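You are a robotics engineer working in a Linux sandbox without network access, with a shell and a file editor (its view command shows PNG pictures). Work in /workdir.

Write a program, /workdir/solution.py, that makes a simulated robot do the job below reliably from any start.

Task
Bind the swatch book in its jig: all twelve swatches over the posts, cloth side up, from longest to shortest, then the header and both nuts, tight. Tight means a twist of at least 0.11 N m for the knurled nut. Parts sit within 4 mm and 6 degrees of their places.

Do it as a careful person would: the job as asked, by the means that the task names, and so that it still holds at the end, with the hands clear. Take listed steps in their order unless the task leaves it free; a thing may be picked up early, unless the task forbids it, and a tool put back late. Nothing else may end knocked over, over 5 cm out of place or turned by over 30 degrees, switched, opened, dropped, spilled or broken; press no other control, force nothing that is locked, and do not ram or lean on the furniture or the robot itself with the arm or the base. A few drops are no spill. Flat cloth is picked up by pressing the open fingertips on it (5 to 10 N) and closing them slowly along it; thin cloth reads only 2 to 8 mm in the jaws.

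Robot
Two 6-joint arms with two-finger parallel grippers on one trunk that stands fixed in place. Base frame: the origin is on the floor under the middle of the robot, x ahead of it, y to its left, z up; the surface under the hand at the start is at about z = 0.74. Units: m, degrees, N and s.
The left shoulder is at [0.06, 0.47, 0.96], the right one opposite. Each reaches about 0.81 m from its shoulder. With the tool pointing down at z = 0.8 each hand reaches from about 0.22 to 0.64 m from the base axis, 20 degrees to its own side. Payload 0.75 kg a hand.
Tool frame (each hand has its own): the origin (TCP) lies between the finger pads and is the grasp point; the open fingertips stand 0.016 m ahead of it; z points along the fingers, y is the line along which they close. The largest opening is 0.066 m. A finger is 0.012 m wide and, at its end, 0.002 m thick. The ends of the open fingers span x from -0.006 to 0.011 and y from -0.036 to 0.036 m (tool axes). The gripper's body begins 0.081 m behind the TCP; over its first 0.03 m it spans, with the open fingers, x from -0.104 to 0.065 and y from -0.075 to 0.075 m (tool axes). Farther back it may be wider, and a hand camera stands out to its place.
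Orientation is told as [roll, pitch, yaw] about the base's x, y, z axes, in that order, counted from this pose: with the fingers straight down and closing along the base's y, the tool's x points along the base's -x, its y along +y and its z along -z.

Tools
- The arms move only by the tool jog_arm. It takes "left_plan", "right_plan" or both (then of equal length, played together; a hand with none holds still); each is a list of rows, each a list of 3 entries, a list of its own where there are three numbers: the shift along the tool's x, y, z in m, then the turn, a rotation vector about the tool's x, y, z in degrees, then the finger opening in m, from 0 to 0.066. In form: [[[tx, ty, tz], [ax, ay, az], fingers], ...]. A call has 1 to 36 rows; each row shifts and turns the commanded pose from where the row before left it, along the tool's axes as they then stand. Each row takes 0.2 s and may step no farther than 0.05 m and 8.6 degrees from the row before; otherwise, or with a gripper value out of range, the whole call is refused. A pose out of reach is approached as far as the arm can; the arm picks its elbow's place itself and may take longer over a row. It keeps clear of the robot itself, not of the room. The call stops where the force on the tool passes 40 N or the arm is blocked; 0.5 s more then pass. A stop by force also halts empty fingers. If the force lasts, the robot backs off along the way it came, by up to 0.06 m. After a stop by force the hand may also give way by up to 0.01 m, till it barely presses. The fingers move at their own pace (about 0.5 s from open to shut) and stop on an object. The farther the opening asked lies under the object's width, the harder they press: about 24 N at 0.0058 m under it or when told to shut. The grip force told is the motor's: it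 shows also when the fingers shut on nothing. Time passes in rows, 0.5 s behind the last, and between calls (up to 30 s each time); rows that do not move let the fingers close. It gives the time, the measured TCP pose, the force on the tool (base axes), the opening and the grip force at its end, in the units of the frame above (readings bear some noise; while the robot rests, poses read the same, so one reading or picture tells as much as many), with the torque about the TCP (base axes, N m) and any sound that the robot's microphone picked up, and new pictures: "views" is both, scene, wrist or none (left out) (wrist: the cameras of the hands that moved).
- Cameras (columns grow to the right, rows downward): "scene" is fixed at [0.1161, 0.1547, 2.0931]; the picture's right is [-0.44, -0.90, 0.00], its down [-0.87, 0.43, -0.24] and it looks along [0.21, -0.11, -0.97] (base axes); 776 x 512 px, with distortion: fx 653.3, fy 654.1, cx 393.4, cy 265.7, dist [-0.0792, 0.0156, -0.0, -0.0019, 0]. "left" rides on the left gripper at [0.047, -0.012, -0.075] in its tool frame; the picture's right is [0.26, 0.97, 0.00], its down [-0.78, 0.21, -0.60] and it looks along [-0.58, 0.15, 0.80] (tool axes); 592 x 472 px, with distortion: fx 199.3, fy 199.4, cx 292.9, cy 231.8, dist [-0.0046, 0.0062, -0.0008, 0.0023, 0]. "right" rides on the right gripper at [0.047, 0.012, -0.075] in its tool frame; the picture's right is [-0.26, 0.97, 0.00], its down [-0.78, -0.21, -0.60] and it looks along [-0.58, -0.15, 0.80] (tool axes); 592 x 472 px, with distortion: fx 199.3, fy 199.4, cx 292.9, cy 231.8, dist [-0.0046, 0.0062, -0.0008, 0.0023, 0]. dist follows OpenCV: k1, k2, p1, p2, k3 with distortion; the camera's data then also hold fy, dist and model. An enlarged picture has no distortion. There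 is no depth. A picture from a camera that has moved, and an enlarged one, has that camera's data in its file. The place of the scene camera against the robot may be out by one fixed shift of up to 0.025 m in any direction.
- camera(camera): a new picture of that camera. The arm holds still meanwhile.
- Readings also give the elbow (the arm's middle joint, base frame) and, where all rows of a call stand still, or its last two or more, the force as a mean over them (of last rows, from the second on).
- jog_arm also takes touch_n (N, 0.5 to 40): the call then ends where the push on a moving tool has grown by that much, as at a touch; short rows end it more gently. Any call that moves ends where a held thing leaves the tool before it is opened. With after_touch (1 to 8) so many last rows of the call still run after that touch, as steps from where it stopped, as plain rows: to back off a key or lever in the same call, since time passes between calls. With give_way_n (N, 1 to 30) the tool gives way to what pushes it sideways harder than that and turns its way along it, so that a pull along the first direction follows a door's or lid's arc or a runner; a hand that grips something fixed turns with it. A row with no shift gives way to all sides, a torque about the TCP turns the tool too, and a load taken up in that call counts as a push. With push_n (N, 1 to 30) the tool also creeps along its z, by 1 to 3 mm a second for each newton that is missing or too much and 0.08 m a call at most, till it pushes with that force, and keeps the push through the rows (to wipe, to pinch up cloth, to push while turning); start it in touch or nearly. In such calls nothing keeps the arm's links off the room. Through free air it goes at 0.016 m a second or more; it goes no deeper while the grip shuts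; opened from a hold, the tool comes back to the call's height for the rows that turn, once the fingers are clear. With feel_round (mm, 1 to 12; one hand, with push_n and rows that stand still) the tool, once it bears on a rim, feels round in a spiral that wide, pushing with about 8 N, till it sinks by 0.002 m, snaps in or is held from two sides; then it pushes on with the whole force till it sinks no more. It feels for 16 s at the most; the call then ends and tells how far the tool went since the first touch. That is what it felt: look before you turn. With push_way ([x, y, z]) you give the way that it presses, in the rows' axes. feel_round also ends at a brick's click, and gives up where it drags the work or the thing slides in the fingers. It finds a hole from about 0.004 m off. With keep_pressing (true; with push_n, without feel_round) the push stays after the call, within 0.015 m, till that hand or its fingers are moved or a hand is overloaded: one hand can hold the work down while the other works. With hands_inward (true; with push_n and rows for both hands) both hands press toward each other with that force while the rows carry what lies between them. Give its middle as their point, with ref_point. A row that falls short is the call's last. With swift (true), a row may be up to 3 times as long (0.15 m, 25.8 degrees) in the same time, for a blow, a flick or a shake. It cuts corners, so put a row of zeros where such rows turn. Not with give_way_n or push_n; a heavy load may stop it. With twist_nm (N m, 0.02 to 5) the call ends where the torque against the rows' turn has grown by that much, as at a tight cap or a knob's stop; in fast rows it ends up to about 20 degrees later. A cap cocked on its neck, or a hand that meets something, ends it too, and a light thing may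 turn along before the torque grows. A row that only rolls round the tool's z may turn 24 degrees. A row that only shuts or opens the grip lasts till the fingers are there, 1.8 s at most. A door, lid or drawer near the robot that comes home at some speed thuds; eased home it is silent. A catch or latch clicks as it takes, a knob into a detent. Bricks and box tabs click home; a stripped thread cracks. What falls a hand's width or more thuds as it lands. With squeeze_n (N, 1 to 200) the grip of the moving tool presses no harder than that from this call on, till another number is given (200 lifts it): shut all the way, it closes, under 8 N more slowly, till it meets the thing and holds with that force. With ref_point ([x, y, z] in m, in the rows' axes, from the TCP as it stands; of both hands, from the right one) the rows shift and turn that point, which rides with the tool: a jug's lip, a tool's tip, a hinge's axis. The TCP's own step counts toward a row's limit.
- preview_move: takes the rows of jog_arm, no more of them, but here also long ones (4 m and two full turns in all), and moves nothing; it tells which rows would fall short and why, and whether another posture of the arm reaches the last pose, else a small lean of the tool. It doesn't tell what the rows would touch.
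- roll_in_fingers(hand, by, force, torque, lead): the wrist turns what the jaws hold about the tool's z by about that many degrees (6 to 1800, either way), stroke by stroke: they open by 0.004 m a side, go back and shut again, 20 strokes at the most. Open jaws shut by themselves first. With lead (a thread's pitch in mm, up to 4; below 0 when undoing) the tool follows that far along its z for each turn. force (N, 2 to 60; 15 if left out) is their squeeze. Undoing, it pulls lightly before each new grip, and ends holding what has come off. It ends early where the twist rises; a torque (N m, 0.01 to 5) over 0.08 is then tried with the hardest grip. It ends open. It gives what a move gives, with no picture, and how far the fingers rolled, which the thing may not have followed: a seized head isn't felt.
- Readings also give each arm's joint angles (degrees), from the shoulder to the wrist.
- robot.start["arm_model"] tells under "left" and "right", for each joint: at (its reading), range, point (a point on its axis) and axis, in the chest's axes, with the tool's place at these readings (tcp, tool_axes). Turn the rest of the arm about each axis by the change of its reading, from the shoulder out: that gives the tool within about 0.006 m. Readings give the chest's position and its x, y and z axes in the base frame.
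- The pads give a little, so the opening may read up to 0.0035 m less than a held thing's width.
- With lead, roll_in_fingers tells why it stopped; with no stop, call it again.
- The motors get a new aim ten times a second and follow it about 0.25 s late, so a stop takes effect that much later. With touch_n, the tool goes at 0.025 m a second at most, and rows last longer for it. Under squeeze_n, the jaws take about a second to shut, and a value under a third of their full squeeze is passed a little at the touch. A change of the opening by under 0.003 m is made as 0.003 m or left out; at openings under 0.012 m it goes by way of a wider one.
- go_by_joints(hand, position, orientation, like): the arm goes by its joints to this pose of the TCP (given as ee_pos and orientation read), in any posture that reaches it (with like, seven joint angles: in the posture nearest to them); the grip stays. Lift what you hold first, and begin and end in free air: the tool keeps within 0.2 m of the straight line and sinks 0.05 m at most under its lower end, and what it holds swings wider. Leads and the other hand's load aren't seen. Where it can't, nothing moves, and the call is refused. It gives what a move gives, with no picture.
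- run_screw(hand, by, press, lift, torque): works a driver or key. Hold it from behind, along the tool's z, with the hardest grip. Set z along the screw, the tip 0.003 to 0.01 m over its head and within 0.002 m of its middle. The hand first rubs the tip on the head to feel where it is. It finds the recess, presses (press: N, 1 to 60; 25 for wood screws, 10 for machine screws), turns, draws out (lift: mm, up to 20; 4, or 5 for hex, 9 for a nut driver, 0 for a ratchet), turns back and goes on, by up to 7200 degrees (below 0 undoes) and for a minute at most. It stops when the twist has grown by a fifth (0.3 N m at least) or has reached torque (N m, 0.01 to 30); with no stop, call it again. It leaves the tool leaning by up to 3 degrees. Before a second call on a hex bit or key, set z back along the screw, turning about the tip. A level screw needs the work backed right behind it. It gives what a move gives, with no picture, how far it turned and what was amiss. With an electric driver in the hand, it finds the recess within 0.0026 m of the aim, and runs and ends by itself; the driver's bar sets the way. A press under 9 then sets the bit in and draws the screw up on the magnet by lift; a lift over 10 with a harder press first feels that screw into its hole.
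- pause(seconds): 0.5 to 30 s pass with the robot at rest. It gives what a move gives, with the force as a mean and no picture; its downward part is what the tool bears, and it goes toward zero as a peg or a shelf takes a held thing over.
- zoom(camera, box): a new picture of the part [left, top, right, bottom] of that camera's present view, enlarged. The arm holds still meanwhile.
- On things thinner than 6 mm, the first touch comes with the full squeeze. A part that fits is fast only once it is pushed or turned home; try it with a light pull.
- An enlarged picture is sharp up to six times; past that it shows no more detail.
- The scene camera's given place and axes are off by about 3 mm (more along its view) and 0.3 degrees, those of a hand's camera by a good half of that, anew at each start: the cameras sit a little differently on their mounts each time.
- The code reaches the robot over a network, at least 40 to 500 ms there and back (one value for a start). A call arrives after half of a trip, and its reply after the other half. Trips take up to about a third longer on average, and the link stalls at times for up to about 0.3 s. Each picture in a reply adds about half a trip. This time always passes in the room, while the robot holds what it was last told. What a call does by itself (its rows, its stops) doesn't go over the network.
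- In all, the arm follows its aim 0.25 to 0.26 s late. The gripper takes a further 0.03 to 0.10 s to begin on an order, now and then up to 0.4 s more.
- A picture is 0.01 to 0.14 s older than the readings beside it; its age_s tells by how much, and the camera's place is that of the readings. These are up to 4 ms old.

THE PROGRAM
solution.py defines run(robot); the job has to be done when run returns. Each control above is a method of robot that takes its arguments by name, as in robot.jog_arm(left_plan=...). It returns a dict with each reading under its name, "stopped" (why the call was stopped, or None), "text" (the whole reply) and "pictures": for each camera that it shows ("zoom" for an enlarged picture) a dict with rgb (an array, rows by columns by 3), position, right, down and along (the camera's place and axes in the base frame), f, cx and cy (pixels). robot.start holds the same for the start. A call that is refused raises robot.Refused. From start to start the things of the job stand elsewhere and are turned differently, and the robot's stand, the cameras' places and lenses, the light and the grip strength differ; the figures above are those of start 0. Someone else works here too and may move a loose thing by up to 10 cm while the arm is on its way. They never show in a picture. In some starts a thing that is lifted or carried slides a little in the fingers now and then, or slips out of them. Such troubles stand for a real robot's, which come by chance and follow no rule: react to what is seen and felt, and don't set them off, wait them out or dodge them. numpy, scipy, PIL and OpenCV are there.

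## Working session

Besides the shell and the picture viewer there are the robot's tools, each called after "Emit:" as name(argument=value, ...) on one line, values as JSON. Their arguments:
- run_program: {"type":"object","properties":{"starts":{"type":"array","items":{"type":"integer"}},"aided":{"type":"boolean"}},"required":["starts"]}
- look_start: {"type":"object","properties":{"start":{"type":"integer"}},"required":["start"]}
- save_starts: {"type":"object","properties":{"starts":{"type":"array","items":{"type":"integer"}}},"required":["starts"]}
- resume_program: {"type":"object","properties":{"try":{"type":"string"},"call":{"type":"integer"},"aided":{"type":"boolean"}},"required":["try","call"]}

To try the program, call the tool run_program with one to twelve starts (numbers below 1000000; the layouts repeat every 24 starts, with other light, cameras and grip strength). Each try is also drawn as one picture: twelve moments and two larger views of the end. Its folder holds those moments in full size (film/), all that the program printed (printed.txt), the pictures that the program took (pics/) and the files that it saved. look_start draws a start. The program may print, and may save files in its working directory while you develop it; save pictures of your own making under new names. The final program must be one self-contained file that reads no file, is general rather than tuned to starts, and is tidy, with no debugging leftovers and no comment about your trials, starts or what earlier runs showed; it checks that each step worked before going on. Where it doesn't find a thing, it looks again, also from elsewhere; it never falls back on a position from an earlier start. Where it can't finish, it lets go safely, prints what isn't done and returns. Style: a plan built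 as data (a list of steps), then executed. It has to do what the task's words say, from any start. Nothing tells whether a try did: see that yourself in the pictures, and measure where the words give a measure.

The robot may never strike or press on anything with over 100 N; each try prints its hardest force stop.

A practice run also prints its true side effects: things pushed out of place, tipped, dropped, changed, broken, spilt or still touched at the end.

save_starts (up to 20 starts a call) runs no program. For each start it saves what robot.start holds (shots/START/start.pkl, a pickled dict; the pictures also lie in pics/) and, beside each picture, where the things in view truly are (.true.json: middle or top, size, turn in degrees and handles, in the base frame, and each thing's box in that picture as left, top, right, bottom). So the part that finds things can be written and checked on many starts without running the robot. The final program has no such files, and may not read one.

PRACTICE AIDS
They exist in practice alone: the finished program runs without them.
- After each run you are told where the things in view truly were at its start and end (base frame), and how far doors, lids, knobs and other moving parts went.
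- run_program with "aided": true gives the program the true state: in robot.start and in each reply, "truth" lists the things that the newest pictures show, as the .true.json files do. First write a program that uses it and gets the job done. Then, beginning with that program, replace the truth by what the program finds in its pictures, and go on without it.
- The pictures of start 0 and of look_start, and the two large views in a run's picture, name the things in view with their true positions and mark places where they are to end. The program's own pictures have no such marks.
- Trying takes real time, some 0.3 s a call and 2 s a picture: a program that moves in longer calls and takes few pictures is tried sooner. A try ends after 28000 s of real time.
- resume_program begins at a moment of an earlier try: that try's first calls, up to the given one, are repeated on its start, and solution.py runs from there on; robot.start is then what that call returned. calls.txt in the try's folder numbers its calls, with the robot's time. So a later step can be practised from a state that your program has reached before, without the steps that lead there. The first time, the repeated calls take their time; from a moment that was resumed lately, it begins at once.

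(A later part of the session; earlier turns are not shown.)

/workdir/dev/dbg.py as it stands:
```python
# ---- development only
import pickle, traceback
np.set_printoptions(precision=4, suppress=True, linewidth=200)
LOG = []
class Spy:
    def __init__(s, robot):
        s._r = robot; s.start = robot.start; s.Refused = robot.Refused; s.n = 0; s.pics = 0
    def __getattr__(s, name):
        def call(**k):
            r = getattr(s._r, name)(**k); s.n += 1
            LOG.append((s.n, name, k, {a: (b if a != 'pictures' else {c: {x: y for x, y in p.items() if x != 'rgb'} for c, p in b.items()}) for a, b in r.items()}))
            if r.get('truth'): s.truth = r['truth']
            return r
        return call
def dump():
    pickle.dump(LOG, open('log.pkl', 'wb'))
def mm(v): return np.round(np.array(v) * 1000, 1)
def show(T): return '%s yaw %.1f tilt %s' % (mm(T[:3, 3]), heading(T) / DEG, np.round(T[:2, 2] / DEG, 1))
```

Emit:
run_program(starts=[3,9,10,20,25,32,38,42], aided=true)

```text
start 3: the program ran to its end; ended at 6 s after 9 calls; force stops 0; side effects: none; picture: runs/011_start3/film.png
truly, at the start (base frame, m): black swatch middle [0.361, -0.116, 0.756], turned -69.0 degrees; brown swatch middle [0.38, 0.373, 0.756], turned -92.0 degrees; red swatch middle [0.392, -0.199, 0.756], turned -69.0 degrees; orange swatch middle [0.377, 0.285, 0.756], turned -92.0 degrees; yellow swatch middle [0.423, -0.281, 0.756], turned -69.0 degrees; green swatch middle [0.375, 0.197, 0.756], turned -92.0 degrees; teal swatch middle [0.556, -0.137, 0.756], turned -69.0 degrees; blue swatch middle [0.552, 0.28, 0.756], turned -92.0 degrees; purple swatch middle [0.525, -0.055, 0.756], turned -69.0 degrees; pink swatch middle [0.587, -0.22, 0.756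], turned -69.0 degrees; beige swatch middle [0.555, 0.368, 0.756], turned -92.0 degrees; white swatch middle [0.55, 0.192, 0.756], turned -92.0 degrees; book header middle [0.292, 0.124, 0.745], turned -144.0 degrees; knurled nut middle [0.664, -0.113, 0.748], turned -67.0 degrees; knurled nut middle [0.614, 0.091, 0.748], turned -72.0 degrees; ribbed board middle [0.465, 0.282, 0.747], turned -92.0 degrees
truly, at the end (base frame, m): black swatch middle [0.361, -0.116, 0.756], turned -69.0 degrees; brown swatch middle [0.38, 0.373, 0.756], turned -92.0 degrees; red swatch middle [0.392, -0.199, 0.756], turned -69.0 degrees; orange swatch middle [0.377, 0.285, 0.756], turned -92.0 degrees; yellow swatch middle [0.423, -0.281, 0.756], turned -69.0 degrees; green swatch middle [0.375, 0.197, 0.756], turned -92.0 degrees; teal swatch middle [0.556, -0.137, 0.756], turned -69.0 degrees; blue swatch middle [0.552, 0.28, 0.756], turned -92.0 degrees; purple swatch middle [0.525, -0.055, 0.756], turned -69.0 degrees; pink swatch middle [0.587, -0.22, 0.756], turned -69.0 degrees; beige swatch middle [0.555, 0.368, 0.756], turned -92.0 degrees; white swatch middle [0.55, 0.192, 0.756], turned -92.0 degrees; book header middle [0.292, 0.124, 0.745], turned -144.0 degrees; knurled nut middle [0.664, -0.113, 0.748], turned -67.0 degrees; knurled nut middle [0.614, 0.091, 0.748], turned -72.0 degrees
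[ 98.9842 -13.971  129.6314   0.0062  64.389    8.9383]
[ 21.  221.2 918.9] yaw -89.5 tilt [-0.   0.3] [ 98.8001 -13.8976 129.7925   0.012   64.4715   9.2758]
[ 98.9747 -13.9684 129.6137   0.0147  64.3941   8.9293]
[  20.4 -221.2  919.1] yaw 89.6 tilt [ 0.2 -0.3] [ 99.0108 -13.9056 129.75    -0.1117  64.498    9.4099]

start 9: the program ran to its end; ended at 5 s after 9 calls; force stops 0; side effects: none; picture: runs/011_start9/film.png
truly, at the start (base frame, m): black swatch middle [0.471, -0.07, 0.756], turned -78.0 degrees; brown swatch middle [0.419, 0.395, 0.756], turned -85.0 degrees; red swatch middle [0.489, -0.157, 0.756], turned -78.0 degrees; orange swatch middle [0.427, 0.308, 0.756], turned -85.0 degrees; yellow swatch middle [0.507, -0.243, 0.756], turned -78.0 degrees; green swatch middle [0.434, 0.22, 0.756], turned -85.0 degrees; teal swatch middle [0.661, -0.122, 0.756], turned -78.0 degrees; blue swatch middle [0.601, 0.322, 0.756], turned -85.0 degrees; purple swatch middle [0.643, -0.035, 0.756], turned -78.0 degrees; pink swatch middle [0.678, -0.208, 0.756], turned -78.0 degrees; beige swatch middle [0.594, 0.41, 0.756], turned -85.0 degrees; white swatch middle [0.609, 0.235, 0.756], turned -85.0 degrees; book header middle [0.343, 0.13, 0.745], turned 117.0 degrees; knurled nut middle [0.685, 0.161, 0.748], turned 55.0 degrees; knurled nut middle [0.638, 0.074, 0.748], turned -107.0 degrees; swatch book back middle [0.502, 0.07, 0.791], turned -90.0 degrees
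truly, at the end (base frame, m): black swatch middle [0.471, -0.07, 0.756], turned -78.0 degrees; brown swatch middle [0.419, 0.395, 0.756], turned -85.0 degrees; red swatch middle [0.489, -0.157, 0.756], turned -78.0 degrees; orange swatch middle [0.427, 0.308, 0.756], turned -85.0 degrees; yellow swatch middle [0.507, -0.243, 0.756], turned -78.0 degrees; green swatch middle [0.434, 0.22, 0.756], turned -85.0 degrees; teal swatch middle [0.661, -0.122, 0.756], turned -78.0 degrees; blue swatch middle [0.601, 0.322, 0.756], turned -85.0 degrees; purple swatch middle [0.643, -0.035, 0.756], turned -78.0 degrees; pink swatch middle [0.678, -0.208, 0.756], turned -78.0 degrees; beige swatch middle [0.594, 0.41, 0.756], turned -85.0 degrees; white swatch middle [0.609, 0.235, 0.756], turned -85.0 degrees; book header middle [0.343, 0.13, 0.745], turned 117.0 degrees; knurled nut middle [0.685, 0.161, 0.748], turned 55.0 degrees; knurled nut middle [0.638, 0.074, 0.748], turned -107.0 degrees
[ 99.0027 -13.9749 129.5814   0.0089  64.4358   8.9511]
[ 20.8 220.9 919.4] yaw -89.8 tilt [-0.1  0.1] [ 98.7881 -14.0709 129.7964   0.1092  64.3889   8.8965]
[ 99.002  -14.0261 129.6259   0.0067  64.4462   8.9587]
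[  20.9 -221.6  919.5] yaw 89.7 tilt [-0.1  0.1] [ 98.7926 -14.3593 130.0529   0.0994  64.2566   9.0045]

start 10: the program ran to its end; ended at 7 s after 9 calls; force stops 0; side effects: none; picture: runs/011_start10/film.png
truly, at the start (base frame, m): black swatch middle [0.407, -0.072, 0.756], turned -80.0 degrees; brown swatch middle [0.402, 0.383, 0.756], turned -76.0 degrees; red swatch middle [0.422, -0.158, 0.756], turned -80.0 degrees; orange swatch middle [0.422, 0.297, 0.756], turned -76.0 degrees; yellow swatch middle [0.437, -0.245, 0.756], turned -80.0 degrees; green swatch middle [0.443, 0.212, 0.756], turned -76.0 degrees; teal swatch middle [0.595, -0.129, 0.756], turned -80.0 degrees; blue swatch middle [0.592, 0.338, 0.756], turned -76.0 degrees; purple swatch middle [0.58, -0.042, 0.756], turned -80.0 degrees; pink swatch middle [0.61, -0.215, 0.756], turned -80.0 degrees; beige swatch middle [0.572, 0.424, 0.756], turned -76.0 degrees; white swatch middle [0.613, 0.253, 0.756], turned -76.0 degrees; book header middle [0.36, 0.113, 0.745], turned -110.0 degrees; knurled nut middle [0.625, 0.085, 0.748], turned 139.0 degrees; knurled nut middle [0.724, -0.189, 0.748], turned -106.0 degrees; ribbed board middle [0.509, -0.143, 0.747], turned -80.0 degrees
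truly, at the end (base frame, m): black swatch middle [0.407, -0.072, 0.756], turned -80.0 degrees; brown swatch middle [0.402, 0.383, 0.756], turned -76.0 degrees; red swatch middle [0.422, -0.158, 0.756], turned -80.0 degrees; orange swatch middle [0.422, 0.297, 0.756], turned -76.0 degrees; yellow swatch middle [0.437, -0.245, 0.756], turned -80.0 degrees; green swatch middle [0.443, 0.212, 0.756], turned -76.0 degrees; teal swatch middle [0.595, -0.129, 0.756], turned -80.0 degrees; blue swatch middle [0.592, 0.338, 0.756], turned -76.0 degrees; purple swatch middle [0.58, -0.042, 0.756], turned -80.0 degrees; pink swatch middle [0.61, -0.215, 0.756], turned -80.0 degrees; beige swatch middle [0.572, 0.424, 0.756], turned -76.0 degrees; white swatch middle [0.613, 0.253, 0.756], turned -76.0 degrees; book header middle [0.36, 0.113, 0.745], turned -110.0 degrees; knurled nut middle [0.625, 0.085, 0.748], turned 139.0 degrees; knurled nut middle [0.724, -0.189, 0.748], turned -106.0 degrees
[ 99.0344 -13.9878 129.6415   0.0038  64.3996   8.982 ]
[ 20.4 220.4 919.8] yaw -89.7 tilt [0.1 0.1] [ 98.9603 -13.9852 129.6788  -0.0113  64.4751   9.2072]
[ 99.0113 -13.9651 129.6322   0.0079  64.3812   8.9632]
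[  21.5 -220.9  919.4] yaw 89.5 tilt [-0.  -0.2] [ 98.6679 -13.9354 129.731    0.0469  64.4967   9.1015]

start 20: the program ran to its end; ended at 5 s after 9 calls; force stops 0; side effects: none; picture: runs/011_start20/film.png
truly, at the start (base frame, m): black swatch middle [0.35, -0.107, 0.756], turned -84.0 degrees; brown swatch middle [0.399, 0.377, 0.756], turned -103.0 degrees; red swatch middle [0.359, -0.194, 0.756], turned -84.0 degrees; orange swatch middle [0.379, 0.291, 0.756], turned -103.0 degrees; yellow swatch middle [0.367, -0.282, 0.756], turned -84.0 degrees; green swatch middle [0.358, 0.205, 0.756], turned -103.0 degrees; teal swatch middle [0.533, -0.177, 0.756], turned -84.0 degrees; blue swatch middle [0.549, 0.251, 0.756], turned -103.0 degrees; purple swatch middle [0.524, -0.09, 0.756], turned -84.0 degrees; pink swatch middle [0.541, -0.265, 0.756], turned -84.0 degrees; beige swatch middle [0.569, 0.337, 0.756], turned -103.0 degrees; white swatch middle [0.529, 0.165, 0.756], turned -103.0 degrees; book header middle [0.301, 0.004, 0.745], turned -25.0 degrees; knurled nut middle [0.603, -0.096, 0.748], turned -131.0 degrees; knurled nut middle [0.623, -0.239, 0.748], turned -158.0 degrees; ribbed board middle [0.446, -0.186, 0.747], turned -84.0 degrees
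truly, at the end (base frame, m): black swatch middle [0.35, -0.107, 0.756], turned -84.0 degrees; brown swatch middle [0.399, 0.377, 0.756], turned -103.0 degrees; red swatch middle [0.359, -0.194, 0.756], turned -84.0 degrees; orange swatch middle [0.379, 0.291, 0.756], turned -103.0 degrees; yellow swatch middle [0.367, -0.282, 0.756], turned -84.0 degrees; green swatch middle [0.358, 0.205, 0.756], turned -103.0 degrees; teal swatch middle [0.533, -0.177, 0.756], turned -84.0 degrees; blue swatch middle [0.549, 0.251, 0.756], turned -103.0 degrees; purple swatch middle [0.524, -0.09, 0.756], turned -84.0 degrees; pink swatch middle [0.541, -0.265, 0.756], turned -84.0 degrees; beige swatch middle [0.569, 0.337, 0.756], turned -103.0 degrees; white swatch middle [0.529, 0.165, 0.756], turned -103.0 degrees; book header middle [0.301, 0.004, 0.745], turned -25.0 degrees; knurled nut middle [0.603, -0.096, 0.748], turned -131.0 degrees; knurled nut middle [0.623, -0.239, 0.748], turned -158.0 degrees
[ 99.0194 -13.9379 129.5943   0.0095  64.3826   8.9758]
[ 20.7 220.9 918.7] yaw -89.8 tilt [0.1 0.2] [ 98.9381 -13.9053 129.8268  -0.0614  64.3087   9.1126]
[ 99.0201 -14.0213 129.6573   0.0039  64.3976   8.9697]
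[  20.8 -220.8  919.2] yaw 89.8 tilt [0.  0.2] [ 98.8593 -14.2505 130.0494   0.011   64.052    9.0028]

start 25: the program ran to its end; ended at 10 s after 9 calls; force stops 0; side effects: none; picture: runs/011_start25/film.png
truly, at the start (base frame, m): black swatch middle [0.346, -0.02, 0.756], turned -90.0 degrees; brown swatch middle [0.363, 0.43, 0.756], turned -101.0 degrees; red swatch middle [0.347, -0.108, 0.756], turned -90.0 degrees; orange swatch middle [0.346, 0.343, 0.756], turned -101.0 degrees; yellow swatch middle [0.348, -0.196, 0.756], turned -90.0 degrees; green swatch middle [0.329, 0.257, 0.756], turned -101.0 degrees; teal swatch middle [0.522, -0.107, 0.756], turned -90.0 degrees; blue swatch middle [0.518, 0.31, 0.756], turned -101.0 degrees; purple swatch middle [0.521, -0.019, 0.756], turned -90.0 degrees; pink swatch middle [0.523, -0.195, 0.756], turned -90.0 degrees; beige swatch middle [0.535, 0.396, 0.756], turned -101.0 degrees; white swatch middle [0.501, 0.224, 0.756], turned -101.0 degrees; book header middle [0.242, 0.123, 0.745], turned -149.0 degrees; knurled nut middle [0.298, 0.056, 0.748], turned 30.0 degrees; knurled nut middle [0.623, 0.374, 0.748], turned -79.0 degrees; swatch book back middle [0.402, 0.12, 0.791], turned -90.0 degrees
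truly, at the end (base frame, m): black swatch middle [0.346, -0.02, 0.756], turned -90.0 degrees; brown swatch middle [0.363, 0.43, 0.756], turned -101.0 degrees; red swatch middle [0.347, -0.108, 0.756], turned -90.0 degrees; orange swatch middle [0.346, 0.343, 0.756], turned -101.0 degrees; yellow swatch middle [0.348, -0.196, 0.756], turned -90.0 degrees; green swatch middle [0.329, 0.257, 0.756], turned -101.0 degrees; teal swatch middle [0.522, -0.107, 0.756], turned -90.0 degrees; blue swatch middle [0.518, 0.31, 0.756], turned -101.0 degrees; purple swatch middle [0.521, -0.019, 0.756], turned -90.0 degrees; pink swatch middle [0.523, -0.195, 0.756], turned -90.0 degrees; beige swatch middle [0.535, 0.396, 0.756], turned -101.0 degrees; white swatch middle [0.501, 0.224, 0.756], turned -101.0 degrees; book header middle [0.242, 0.123, 0.745], turned -149.0 degrees; knurled nut middle [0.298, 0.056, 0.748], turned 30.0 degrees; knurled nut middle [0.623, 0.374, 0.748], turned -79.0 degrees; swatch book back middle [0.402, 0.12, 0.791], turned -90.0 degrees
[ 98.9881 -13.9939 129.6138   0.0093  64.4228   8.9392]
[ 21.  220.8 919.5] yaw -89.9 tilt [0.1 0. ] [ 98.8631 -14.0985 129.8138  -0.0749  64.3749   8.9754]
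[ 98.9784 -14.009  129.6214   0.0045  64.4378   8.9326]
[  20.9 -221.2  919.2] yaw 89.6 tilt [-0.  -0.2] [ 98.7769 -14.0351 129.8231   0.0655  64.4498   9.1024]

start 32: the program ran to its end; ended at 6 s after 9 calls; force stops 0; side effects: none; picture: runs/011_start32/film.png
truly, at the start (base frame, m): black swatch middle [0.384, -0.176, 0.756], turned -107.0 degrees; brown swatch middle [0.396, 0.296, 0.756], turned -86.0 degrees; red swatch middle [0.359, -0.26, 0.756], turned -107.0 degrees; orange swatch middle [0.402, 0.208, 0.756], turned -86.0 degrees; yellow swatch middle [0.333, -0.344, 0.756], turned -107.0 degrees; green swatch middle [0.407, 0.12, 0.756], turned -86.0 degrees; teal swatch middle [0.526, -0.311, 0.756], turned -107.0 degrees; blue swatch middle [0.577, 0.219, 0.756], turned -86.0 degrees; purple swatch middle [0.552, -0.226, 0.756], turned -107.0 degrees; pink swatch middle [0.501, -0.395, 0.756], turned -107.0 degrees; beige swatch middle [0.571, 0.306, 0.756], turned -86.0 degrees; white swatch middle [0.582, 0.131, 0.756], turned -86.0 degrees; book header middle [0.292, 0.177, 0.745], turned 91.0 degrees; knurled nut middle [0.665, 0.152, 0.748], turned -171.0 degrees; knurled nut middle [0.494, 0.047, 0.748], turned -39.0 degrees; swatch book back middle [0.452, -0.03, 0.791], turned -90.0 degrees
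truly, at the end (base frame, m): black swatch middle [0.384, -0.176, 0.756], turned -107.0 degrees; brown swatch middle [0.396, 0.296, 0.756], turned -86.0 degrees; red swatch middle [0.359, -0.26, 0.756], turned -107.0 degrees; orange swatch middle [0.402, 0.208, 0.756], turned -86.0 degrees; yellow swatch middle [0.333, -0.344, 0.756], turned -107.0 degrees; green swatch middle [0.407, 0.12, 0.756], turned -86.0 degrees; teal swatch middle [0.526, -0.311, 0.756], turned -107.0 degrees; blue swatch middle [0.577, 0.219, 0.756], turned -86.0 degrees; purple swatch middle [0.552, -0.226, 0.756], turned -107.0 degrees; pink swatch middle [0.501, -0.395, 0.756], turned -107.0 degrees; beige swatch middle [0.571, 0.306, 0.756], turned -86.0 degrees; white swatch middle [0.582, 0.131, 0.756], turned -86.0 degrees; book header middle [0.292, 0.177, 0.745], turned 91.0 degrees; knurled nut middle [0.665, 0.152, 0.748], turned -171.0 degrees; knurled nut middle [0.494, 0.047, 0.748], turned -39.0 degrees
[ 99.0087 -13.9976 129.6204   0.008   64.4257   8.9697]
[ 20.6 221.5 918.8] yaw -89.6 tilt [-0.   0.2] [ 98.917  -14.0212 129.8977   0.0181  64.3909   9.2867]
[ 99.0363 -14.0202 129.6055   0.0084  64.4525   8.9858]
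[  21.  -221.2  919.2] yaw 89.5 tilt [ 0.1 -0. ] [ 98.9441 -14.2068 129.9538  -0.1083  64.2911   9.4221]

start 38: the program ran to its end; ended at 5 s after 9 calls; force stops 0; side effects: none; picture: runs/011_start38/film.png
truly, at the start (base frame, m): black swatch middle [0.376, -0.158, 0.756], turned -88.0 degrees; brown swatch middle [0.422, 0.271, 0.756], turned -98.0 degrees; red swatch middle [0.38, -0.246, 0.756], turned -88.0 degrees; orange swatch middle [0.409, 0.184, 0.756], turned -98.0 degrees; yellow swatch middle [0.383, -0.334, 0.756], turned -88.0 degrees; green swatch middle [0.396, 0.097, 0.756], turned -98.0 degrees; teal swatch middle [0.554, -0.239, 0.756], turned -88.0 degrees; blue swatch middle [0.582, 0.159, 0.756], turned -98.0 degrees; purple swatch middle [0.551, -0.151, 0.756], turned -88.0 degrees; pink swatch middle [0.558, -0.326, 0.756], turned -88.0 degrees; beige swatch middle [0.595, 0.246, 0.756], turned -98.0 degrees; white swatch middle [0.569, 0.072, 0.756], turned -98.0 degrees; book header middle [0.277, 0.047, 0.745], turned -137.0 degrees; knurled nut middle [0.663, -0.07, 0.748], turned 39.0 degrees; knurled nut middle [0.647, -0.265, 0.748], turned 122.0 degrees; swatch book back middle [0.452, -0.03, 0.791], turned -90.0 degrees
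truly, at the end (base frame, m): black swatch middle [0.376, -0.158, 0.756], turned -88.0 degrees; brown swatch middle [0.422, 0.271, 0.756], turned -98.0 degrees; red swatch middle [0.38, -0.246, 0.756], turned -88.0 degrees; orange swatch middle [0.409, 0.184, 0.756], turned -98.0 degrees; yellow swatch middle [0.383, -0.334, 0.756], turned -88.0 degrees; green swatch middle [0.396, 0.097, 0.756], turned -98.0 degrees; teal swatch middle [0.554, -0.239, 0.756], turned -88.0 degrees; blue swatch middle [0.582, 0.159, 0.756], turned -98.0 degrees; purple swatch middle [0.551, -0.151, 0.756], turned -88.0 degrees; pink swatch middle [0.558, -0.326, 0.756], turned -88.0 degrees; beige swatch middle [0.595, 0.246, 0.756], turned -98.0 degrees; white swatch middle [0.569, 0.072, 0.756], turned -98.0 degrees; book header middle [0.277, 0.047, 0.745], turned -137.0 degrees; knurled nut middle [0.663, -0.07, 0.748], turned 39.0 degrees; knurled nut middle [0.647, -0.265, 0.748], turned 122.0 degrees
[ 99.0309 -14.0241 129.609    0.014   64.4671   8.9806]
[ 20.8 221.5 919.5] yaw -89.7 tilt [-0.   0.2] [ 98.8707 -14.1322 129.824    0.0652  64.5482   9.0991]
[ 99.0295 -13.9964 129.5851   0.0127  64.4604   8.976 ]
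[  20.2 -220.5  919.2] yaw 89.5 tilt [-0.  -0.1] [ 99.0098 -13.9955 129.7606   0.0052  64.3278   9.4798]

start 42: the program ran to its end; ended at 8 s after 9 calls; force stops 0; side effects: none; picture: runs/011_start42/film.png
truly, at the start (base frame, m): black swatch middle [0.344, -0.184, 0.756], turned -83.0 degrees; brown swatch middle [0.372, 0.308, 0.756], turned -100.0 degrees; red swatch middle [0.356, -0.271, 0.756], turned -83.0 degrees; orange swatch middle [0.356, 0.221, 0.756], turned -100.0 degrees; yellow swatch middle [0.367, -0.359, 0.756], turned -83.0 degrees; green swatch middle [0.34, 0.135, 0.756], turned -100.0 degrees; teal swatch middle [0.529, -0.249, 0.756], turned -83.0 degrees; blue swatch middle [0.528, 0.19, 0.756], turned -100.0 degrees; purple swatch middle [0.518, -0.161, 0.756], turned -83.0 degrees; pink swatch middle [0.541, -0.336, 0.756], turned -83.0 degrees; beige swatch middle [0.544, 0.277, 0.756], turned -100.0 degrees; white swatch middle [0.512, 0.104, 0.756], turned -100.0 degrees; book header middle [0.241, -0.021, 0.745], turned 85.0 degrees; knurled nut middle [0.566, 0.027, 0.748], turned -99.0 degrees; knurled nut middle [0.532, -0.023, 0.748], turned 32.0 degrees; swatch book back middle [0.402, -0.03, 0.791], turned -90.0 degrees
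truly, at the end (base frame, m): black swatch middle [0.344, -0.184, 0.756], turned -83.0 degrees; brown swatch middle [0.372, 0.308, 0.756], turned -100.0 degrees; red swatch middle [0.356, -0.271, 0.756], turned -83.0 degrees; orange swatch middle [0.356, 0.221, 0.756], turned -100.0 degrees; yellow swatch middle [0.367, -0.359, 0.756], turned -83.0 degrees; green swatch middle [0.34, 0.135, 0.756], turned -100.0 degrees; teal swatch middle [0.529, -0.249, 0.756], turned -83.0 degrees; blue swatch middle [0.528, 0.19, 0.756], turned -100.0 degrees; purple swatch middle [0.518, -0.161, 0.756], turned -83.0 degrees; pink swatch middle [0.541, -0.336, 0.756], turned -83.0 degrees; beige swatch middle [0.544, 0.277, 0.756], turned -100.0 degrees; white swatch middle [0.512, 0.104, 0.756], turned -100.0 degrees; book header middle [0.241, -0.021, 0.745], turned 85.0 degrees; knurled nut middle [0.566, 0.027, 0.748], turned -99.0 degrees; knurled nut middle [0.532, -0.023, 0.748], turned 32.0 degrees
[ 99.0201 -13.9975 129.6352   0.014   64.4151   8.9672]
[ 20.2 221.1 919.1] yaw -89.5 tilt [-0.   0.1] [ 99.0011 -14.0787 129.9023   0.0283  64.3076   9.421 ]
[ 99.0129 -13.994  129.6015   0.0059  64.4385   8.9695]
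[  21.7 -221.   918.7] yaw 89.8 tilt [ 0.1 -0.3] [ 98.6813 -13.9037 129.7974  -0.016   64.4332   8.8237]
```

```bash
cd /workdir; ls -la . src dev; cat dev/build.sh
```

```text
.:
total 60
drwxr-xr-x  9 agent agent  4096 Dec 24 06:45 .
drwxr-xr-x 22 root  root   4096 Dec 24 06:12 ..
drwxr-xr-x  2 agent agent  4096 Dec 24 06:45 __pycache__
drwxr-xr-x  2 agent agent  4096 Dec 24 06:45 dev
drwxr-xr-x  2 agent agent  4096 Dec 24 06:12 pics
drwxr-xr-x 20 agent agent  4096 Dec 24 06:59 runs
drwxr-xr-x 26 agent agent  4096 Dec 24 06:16 shots
-rw-r--r--  1 agent agent 23970 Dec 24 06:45 solution.py
drwxr-xr-x  2 agent agent  4096 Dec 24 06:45 src
drwxr-xr-x  3 agent agent  4096 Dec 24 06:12 start0

dev:
total 80
drwxr-xr-x 2 agent agent  4096 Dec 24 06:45 .
drwxr-xr-x 9 agent agent  4096 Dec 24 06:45 ..
-rw-r--r-- 1 agent agent  3002 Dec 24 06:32 ba.py
-rwxr-xr-x 1 agent agent   218 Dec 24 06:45 build.sh
-rw-r--r-- 1 agent agent  2410 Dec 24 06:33 calfit.py
-rw-r--r-- 1 agent agent   826 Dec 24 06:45 dbg.py
-rw-r--r-- 1 agent agent  1315 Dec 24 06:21 kin.py
-rw-r--r-- 1 agent agent  2129 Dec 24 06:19 lib0.py
-rw-r--r-- 1 agent agent   610 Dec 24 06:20 mont.py
-rw-r--r-- 1 agent agent  1056 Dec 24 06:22 pic.py
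-rw-r--r-- 1 agent agent 22536 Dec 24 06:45 sol.py
-rw-r--r-- 1 agent agent   608 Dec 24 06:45 t_survey.py
-rw-r--r-- 1 agent agent  4809 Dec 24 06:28 vis.py

src:
total 36
drwxr-xr-x 2 agent agent  4096 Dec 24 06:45 .
drwxr-xr-x 9 agent agent  4096 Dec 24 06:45 ..
-rw-r--r-- 1 agent agent  2428 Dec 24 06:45 a_geometry.py
-rw-r--r-- 1 agent agent  7315 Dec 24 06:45 b_view.py
-rw-r--r-- 1 agent agent 12793 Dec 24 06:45 c_arm.py
#!/bin/bash
# usage: build.sh [test file]  -> solution.py
cd /workdir; cat src/*.py > solution.py
if [ -n "$1" ]; then cat dev/dbg.py "$1" >> solution.py; fi
cat src/*.py > dev/sol.py
python3 -m py_compile solution.py
```

```bash
cd /workdir; cat src/a_geometry.py src/b_view.py
```

```text
"""Binds the swatch book: twelve swatches over the posts, longest first, then header and nuts.

Lengths are in metres and angles in radians, except where the robot's interface asks for degrees.
A pose is a 4 x 4 matrix. A flat part's frame lies on its top face midway between its holes, with
x toward the holed end; a nut's frame lies on its top; a hand's frame lies between its fingertips.
"""
from dataclasses import dataclass, field

import cv2
import numpy as np
from scipy import ndimage
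from scipy.spatial.transform import Rotation

DEG = np.pi / 180
UP = np.array([0.0, 0.0, 1.0])
TABLE = 0.74
RIBS = 0.754

WIDTH = 0.058                 # of swatches and header
HEAD = 0.012                  # from the holes to the end of the part
HOLE_Y = 0.020
SWATCH_LENGTHS = [0.172 - 0.010 * i for i in range(12)]
SWATCH_THICK, SWATCH_HOLE = 0.005, 0.00365
HEADER_LENGTH, HEADER_THICK, HEADER_HOLE = 0.042, 0.010, 0.004
NUT_RADIUS, NUT_HEIGHT = 0.00825, 0.016
OPEN = 0.066


class Trouble(Exception):
    """A step did not work out."""


# ---------------------------------------------------------------- poses

inv = np.linalg.inv


def unit(v):
    v = np.asarray(v, float)
    return v / np.maximum(np.linalg.norm(v, axis=-1, keepdims=True), 1e-12)


def turn(rotvec):
    return cv2.Rodrigues(np.array(rotvec, float))[0]


def turn_of(R):
    return Rotation.from_matrix(R[:3, :3]).as_rotvec()


def frame(R=None, p=(0, 0, 0)):
    T = np.eye(4)
    T[:3, 3] = p
    if R is not None:
        T[:3, :3] = R
    return T


def shift(x=0.0, y=0.0, z=0.0):
    return frame(None, (x, y, z))


def level(x, y, z, yaw=0.0):
    return frame(turn((0, 0, yaw)), (x, y, z))


def apply(T, points):
    return np.asarray(points, float) @ T[:3, :3].T + T[:3, 3]


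def nudge(T, d):
    return T @ frame(turn(d[3:6]), d[:3])


def gap(A, B):
    """Shift and turn from pose A to pose B, in A's axes."""
    D = inv(A) @ B
    return np.r_[D[:3, 3], turn_of(D)]


def heading(T):
    return np.arctan2(-T[0, 1], T[1, 1])


def tilt(T):
    return np.arccos(np.clip(T[2, 2], -1, 1))


def levelled(T):
    return level(*T[:3, 3], heading(T))


def wrap(angle):
    return (angle + np.pi) % (2 * np.pi) - np.pi


DOWN = np.diag([-1.0, 1.0, -1.0])


def pointing(lean, yaw=0.0):
    """Hand turn: fingers down, then pointed forward by lean, then turned about the vertical."""
    return frame(turn((0, 0, yaw)) @ turn((0, -lean, 0)) @ DOWN)


# ---------------------------------------------------------------- pictures and model fitting

class View:
    """A picture with its camera."""

    def __init__(self, picture):
        self.img = picture["rgb"].astype(np.float32)
        self.height, self.width = self.img.shape[:2]
        self.focal = np.array([picture["f"], picture.get("fy", picture["f"])])
        self.centre = np.array([picture["cx"], picture["cy"]])
        self.dist = np.array(picture.get("dist", np.zeros(5)), float)
        axes = np.array([picture["right"], picture["down"], picture["along"]]).T
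        self.T = frame(Rotation.from_matrix(axes).as_matrix(), picture["position"])
        self.covered = np.zeros((self.height, self.width), np.uint8)

    def pixels(self, local):
        depth = np.maximum(local[..., 2], 1e-3)
        x, y = local[..., 0] / depth, local[..., 1] / depth
        k1, k2, p1, p2, k3 = self.dist
        r = np.minimum(x * x + y * y, 5)
        g = 1 + k1 * r + k2 * r * r + k3 * r ** 3
        bent = [x * g + 2 * p1 * x * y + p2 * (r + 2 * x * x), y * g + p1 * (r + 2 * y * y) + 2 * p2 * x * y]
        return np.stack(bent, -1) * self.focal + self.centre

    def project(self, points, T=np.eye(4)):
        return self.pixels(apply(inv(self.T) @ T, points))

    def scale(self, point):
        """Pixels to the metre at a point."""
        return self.focal[0] / max(apply(inv(self.T), point)[2], 1e-3)

    def shows(self, uv, margin=2):
        u, v = uv[..., 0], uv[..., 1]
        inside = (u > margin) & (u < self.width - 1 - margin) & (v > margin) & (v < self.height - 1 - margin)
        rows, cols = np.clip(v, 0, self.height - 1).astype(int), np.clip(u, 0, self.width - 1).astype(int)
        return inside & (self.covered[rows, cols] == 0)

    def sample(self, uv, img=None):
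        img = self.img if img is None else img
        grid = np.asarray(uv, np.float32).reshape(len(uv), -1, 2)
        values = cv2.remap(img, grid[..., 0], grid[..., 1], cv2.INTER_LINEAR, borderMode=cv2.BORDER_REPLICATE)
        return values.reshape(np.shape(uv)[:-1] + img.shape[2:])

    def cover(self, points, T=np.eye(4), margin=0.0):
        """Marks the outline of a convex body as hiding what is behind it."""
        hull = cv2.convexHull(np.clip(self.project(points, T), -9000, 9000).round().astype(np.int32))
        cv2.fillConvexPoly(self.covered, hull, 1)
        if margin >= 1:
            cv2.polylines(self.covered, [hull], True, 1, int(2 * margin))

    def patch(self, T, xs, ys, img=None):
        """The picture on a grid in a pose's xy plane, where it is seen, and the grid's points."""
        grid = np.stack(list(np.meshgrid(xs, ys, indexing="ij")) + [np.zeros((len(xs), len(ys)))], -1)
        local = apply(inv(self.T) @ T, grid)
        uv = self.pixels(local)
        return self.sample(uv, img), self.shows(uv) & (local[..., 2] > 0.02), apply(T, grid)

    def colour(self, T, xs, ys):
        values, seen, _ = self.patch(T, xs, ys)
        return np.median(values[seen], axis=0) if seen.sum() >= 3 else None

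    def likeness(self, colour):
        return -np.linalg.norm(self.img - np.float32(colour), axis=2) / np.float32(np.sqrt(3))


def line(a, b, outward, count):
    """Edge samples, one to a row: place, tangent, outward direction."""
    a, b = np.array(a, float), np.array(b, float)
    along = (np.arange(count)[:, None] + 0.5) / count
    return np.c_[a + along * (b - a), np.tile(unit(b - a), (count, 1)), np.tile(outward, (count, 1))]


def arc(centre, radius, count, outward=1, start=0.0, span=2 * np.pi):
    angle = start + (np.arange(count) + 0.5) * span / count
    ray = np.c_[np.cos(angle), np.sin(angle), np.zeros(count)]
    return np.c_[np.array(centre) + radius * ray, np.cross(UP, ray), outward * ray]


def find_edges(view, edges, local, reach, channel):
    """Looks across each edge sample for a fall of the channel (for any step, if it has colours)."""
    uv = view.pixels(apply(local, edges[:, :3]))
    along = unit(view.pixels(apply(local, edges[:, :3] + 1e-4 * edges[:, 3:6])) - uv)
    normal = np.c_[-along[:, 1], along[:, 0]]
    outward = view.pixels(apply(local, edges[:, :3] + 1e-4 * edges[:, 6:9])) - uv
    normal *= np.where((outward * normal).sum(1) < 0, -1, 1)[:, None]
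    steps = np.arange(-reach - 2, reach + 2.01, 0.5)
    across = uv[:, None] + steps[None, :, None] * normal[:, None]
    profile = sum(view.sample(across + k * along[:, None], channel) for k in (-1.5, 0, 1.5)) / 3
    fall = profile[:, :-2] - profile[:, 2:]
    fall = (fall[:, :-2] + 2 * fall[:, 1:-1] + fall[:, 2:]) / 4
    if fall.ndim == 3:
        fall = np.linalg.norm(fall, axis=2) / np.sqrt(3)
    steps = steps[2:-2]
    peak = np.argmax((fall * np.exp(-0.5 * (steps / reach) ** 2))[:, 1:-1], axis=1) + 1
    a, b, c = (fall[np.arange(len(peak)), peak + k] for k in (-1, 0, 1))
    offset = steps[peak] + 0.5 * np.clip(0.5 * (a - c) / np.minimum(a - 2 * b + c, -1e-6), -1, 1)
    found = uv + offset[:, None] * normal
    seen = view.shows(uv) & view.shows(found)
    return found, normal, seen, np.clip((b - 1.5) / 5, 0, 1)


@dataclass
class Fit:
    T: np.ndarray
    seen: np.ndarray          # for each group of edges, the share that the picture shows
    support: np.ndarray       # and the share of those that lie on an edge of the picture
    weight: np.ndarray        # inverse covariance of the pose, in its own axes


def fit_pose(view, groups, start, doubt, search, prior=None):
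    """Moves a model till its edges lie on those of the picture.

    groups(pose) lists (edges, channel, roughness); doubt is that of the prior pose along and about
    its axes; search is how far from the start the edges are looked for.
    """
    to_camera = inv(view.T)
    local = to_camera @ start
    anchor = local if prior is None else to_camera @ prior
    firmness = 1 / np.array(doubt, float) ** 2
    scale = view.scale(start[:3, 3])
    first = max(search * scale, 3.0)
    for reach in np.geomspace(first, max(2.0, 0.0005 * scale), 6):
        sets = groups(view.T @ local)
        edges = np.vstack([e for e, _, _ in sets])
        parts = [find_edges(view, e, local, reach, channel) for e, channel, _ in sets]
        found, normal, seen, clear = (np.concatenate(column) for column in zip(*parts))
        noise = np.concatenate([np.full(len(e), np.hypot(0.4, rough * scale)) for e, _, rough in sets])
        for _ in range(3):
            def misses(pose):
                return ((view.pixels(apply(pose, edges[:, :3])) - found) * normal).sum(1)
            miss = misses(local)
            slope = np.array([(misses(nudge(local, 1e-5 * d)) - miss) / 1e-5 for d in np.eye(6)]).T
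            trust = seen * clear / (1 + (miss / np.hypot(reach / 4, noise)) ** 2) ** 2 / noise ** 2
            weight = slope.T @ (trust[:, None] * slope)
            pull = slope.T @ (trust * miss) + firmness * gap(anchor, local)
            local = nudge(local, -np.linalg.solve(weight + np.diag(firmness), pull))
    good = seen & (clear > 0.3) & (abs(misses(local)) < 2 * noise + 0.3)
    cuts = np.cumsum([len(e) for e, _, _ in sets])[:-1]
    shown = np.array([s.mean() for s in np.split(seen, cuts)])
    support = np.array([g.mean() for g in np.split(good, cuts)]) / np.maximum(shown, 1e-6)
    return Fit(view.T @ local, shown, support, weight)
```

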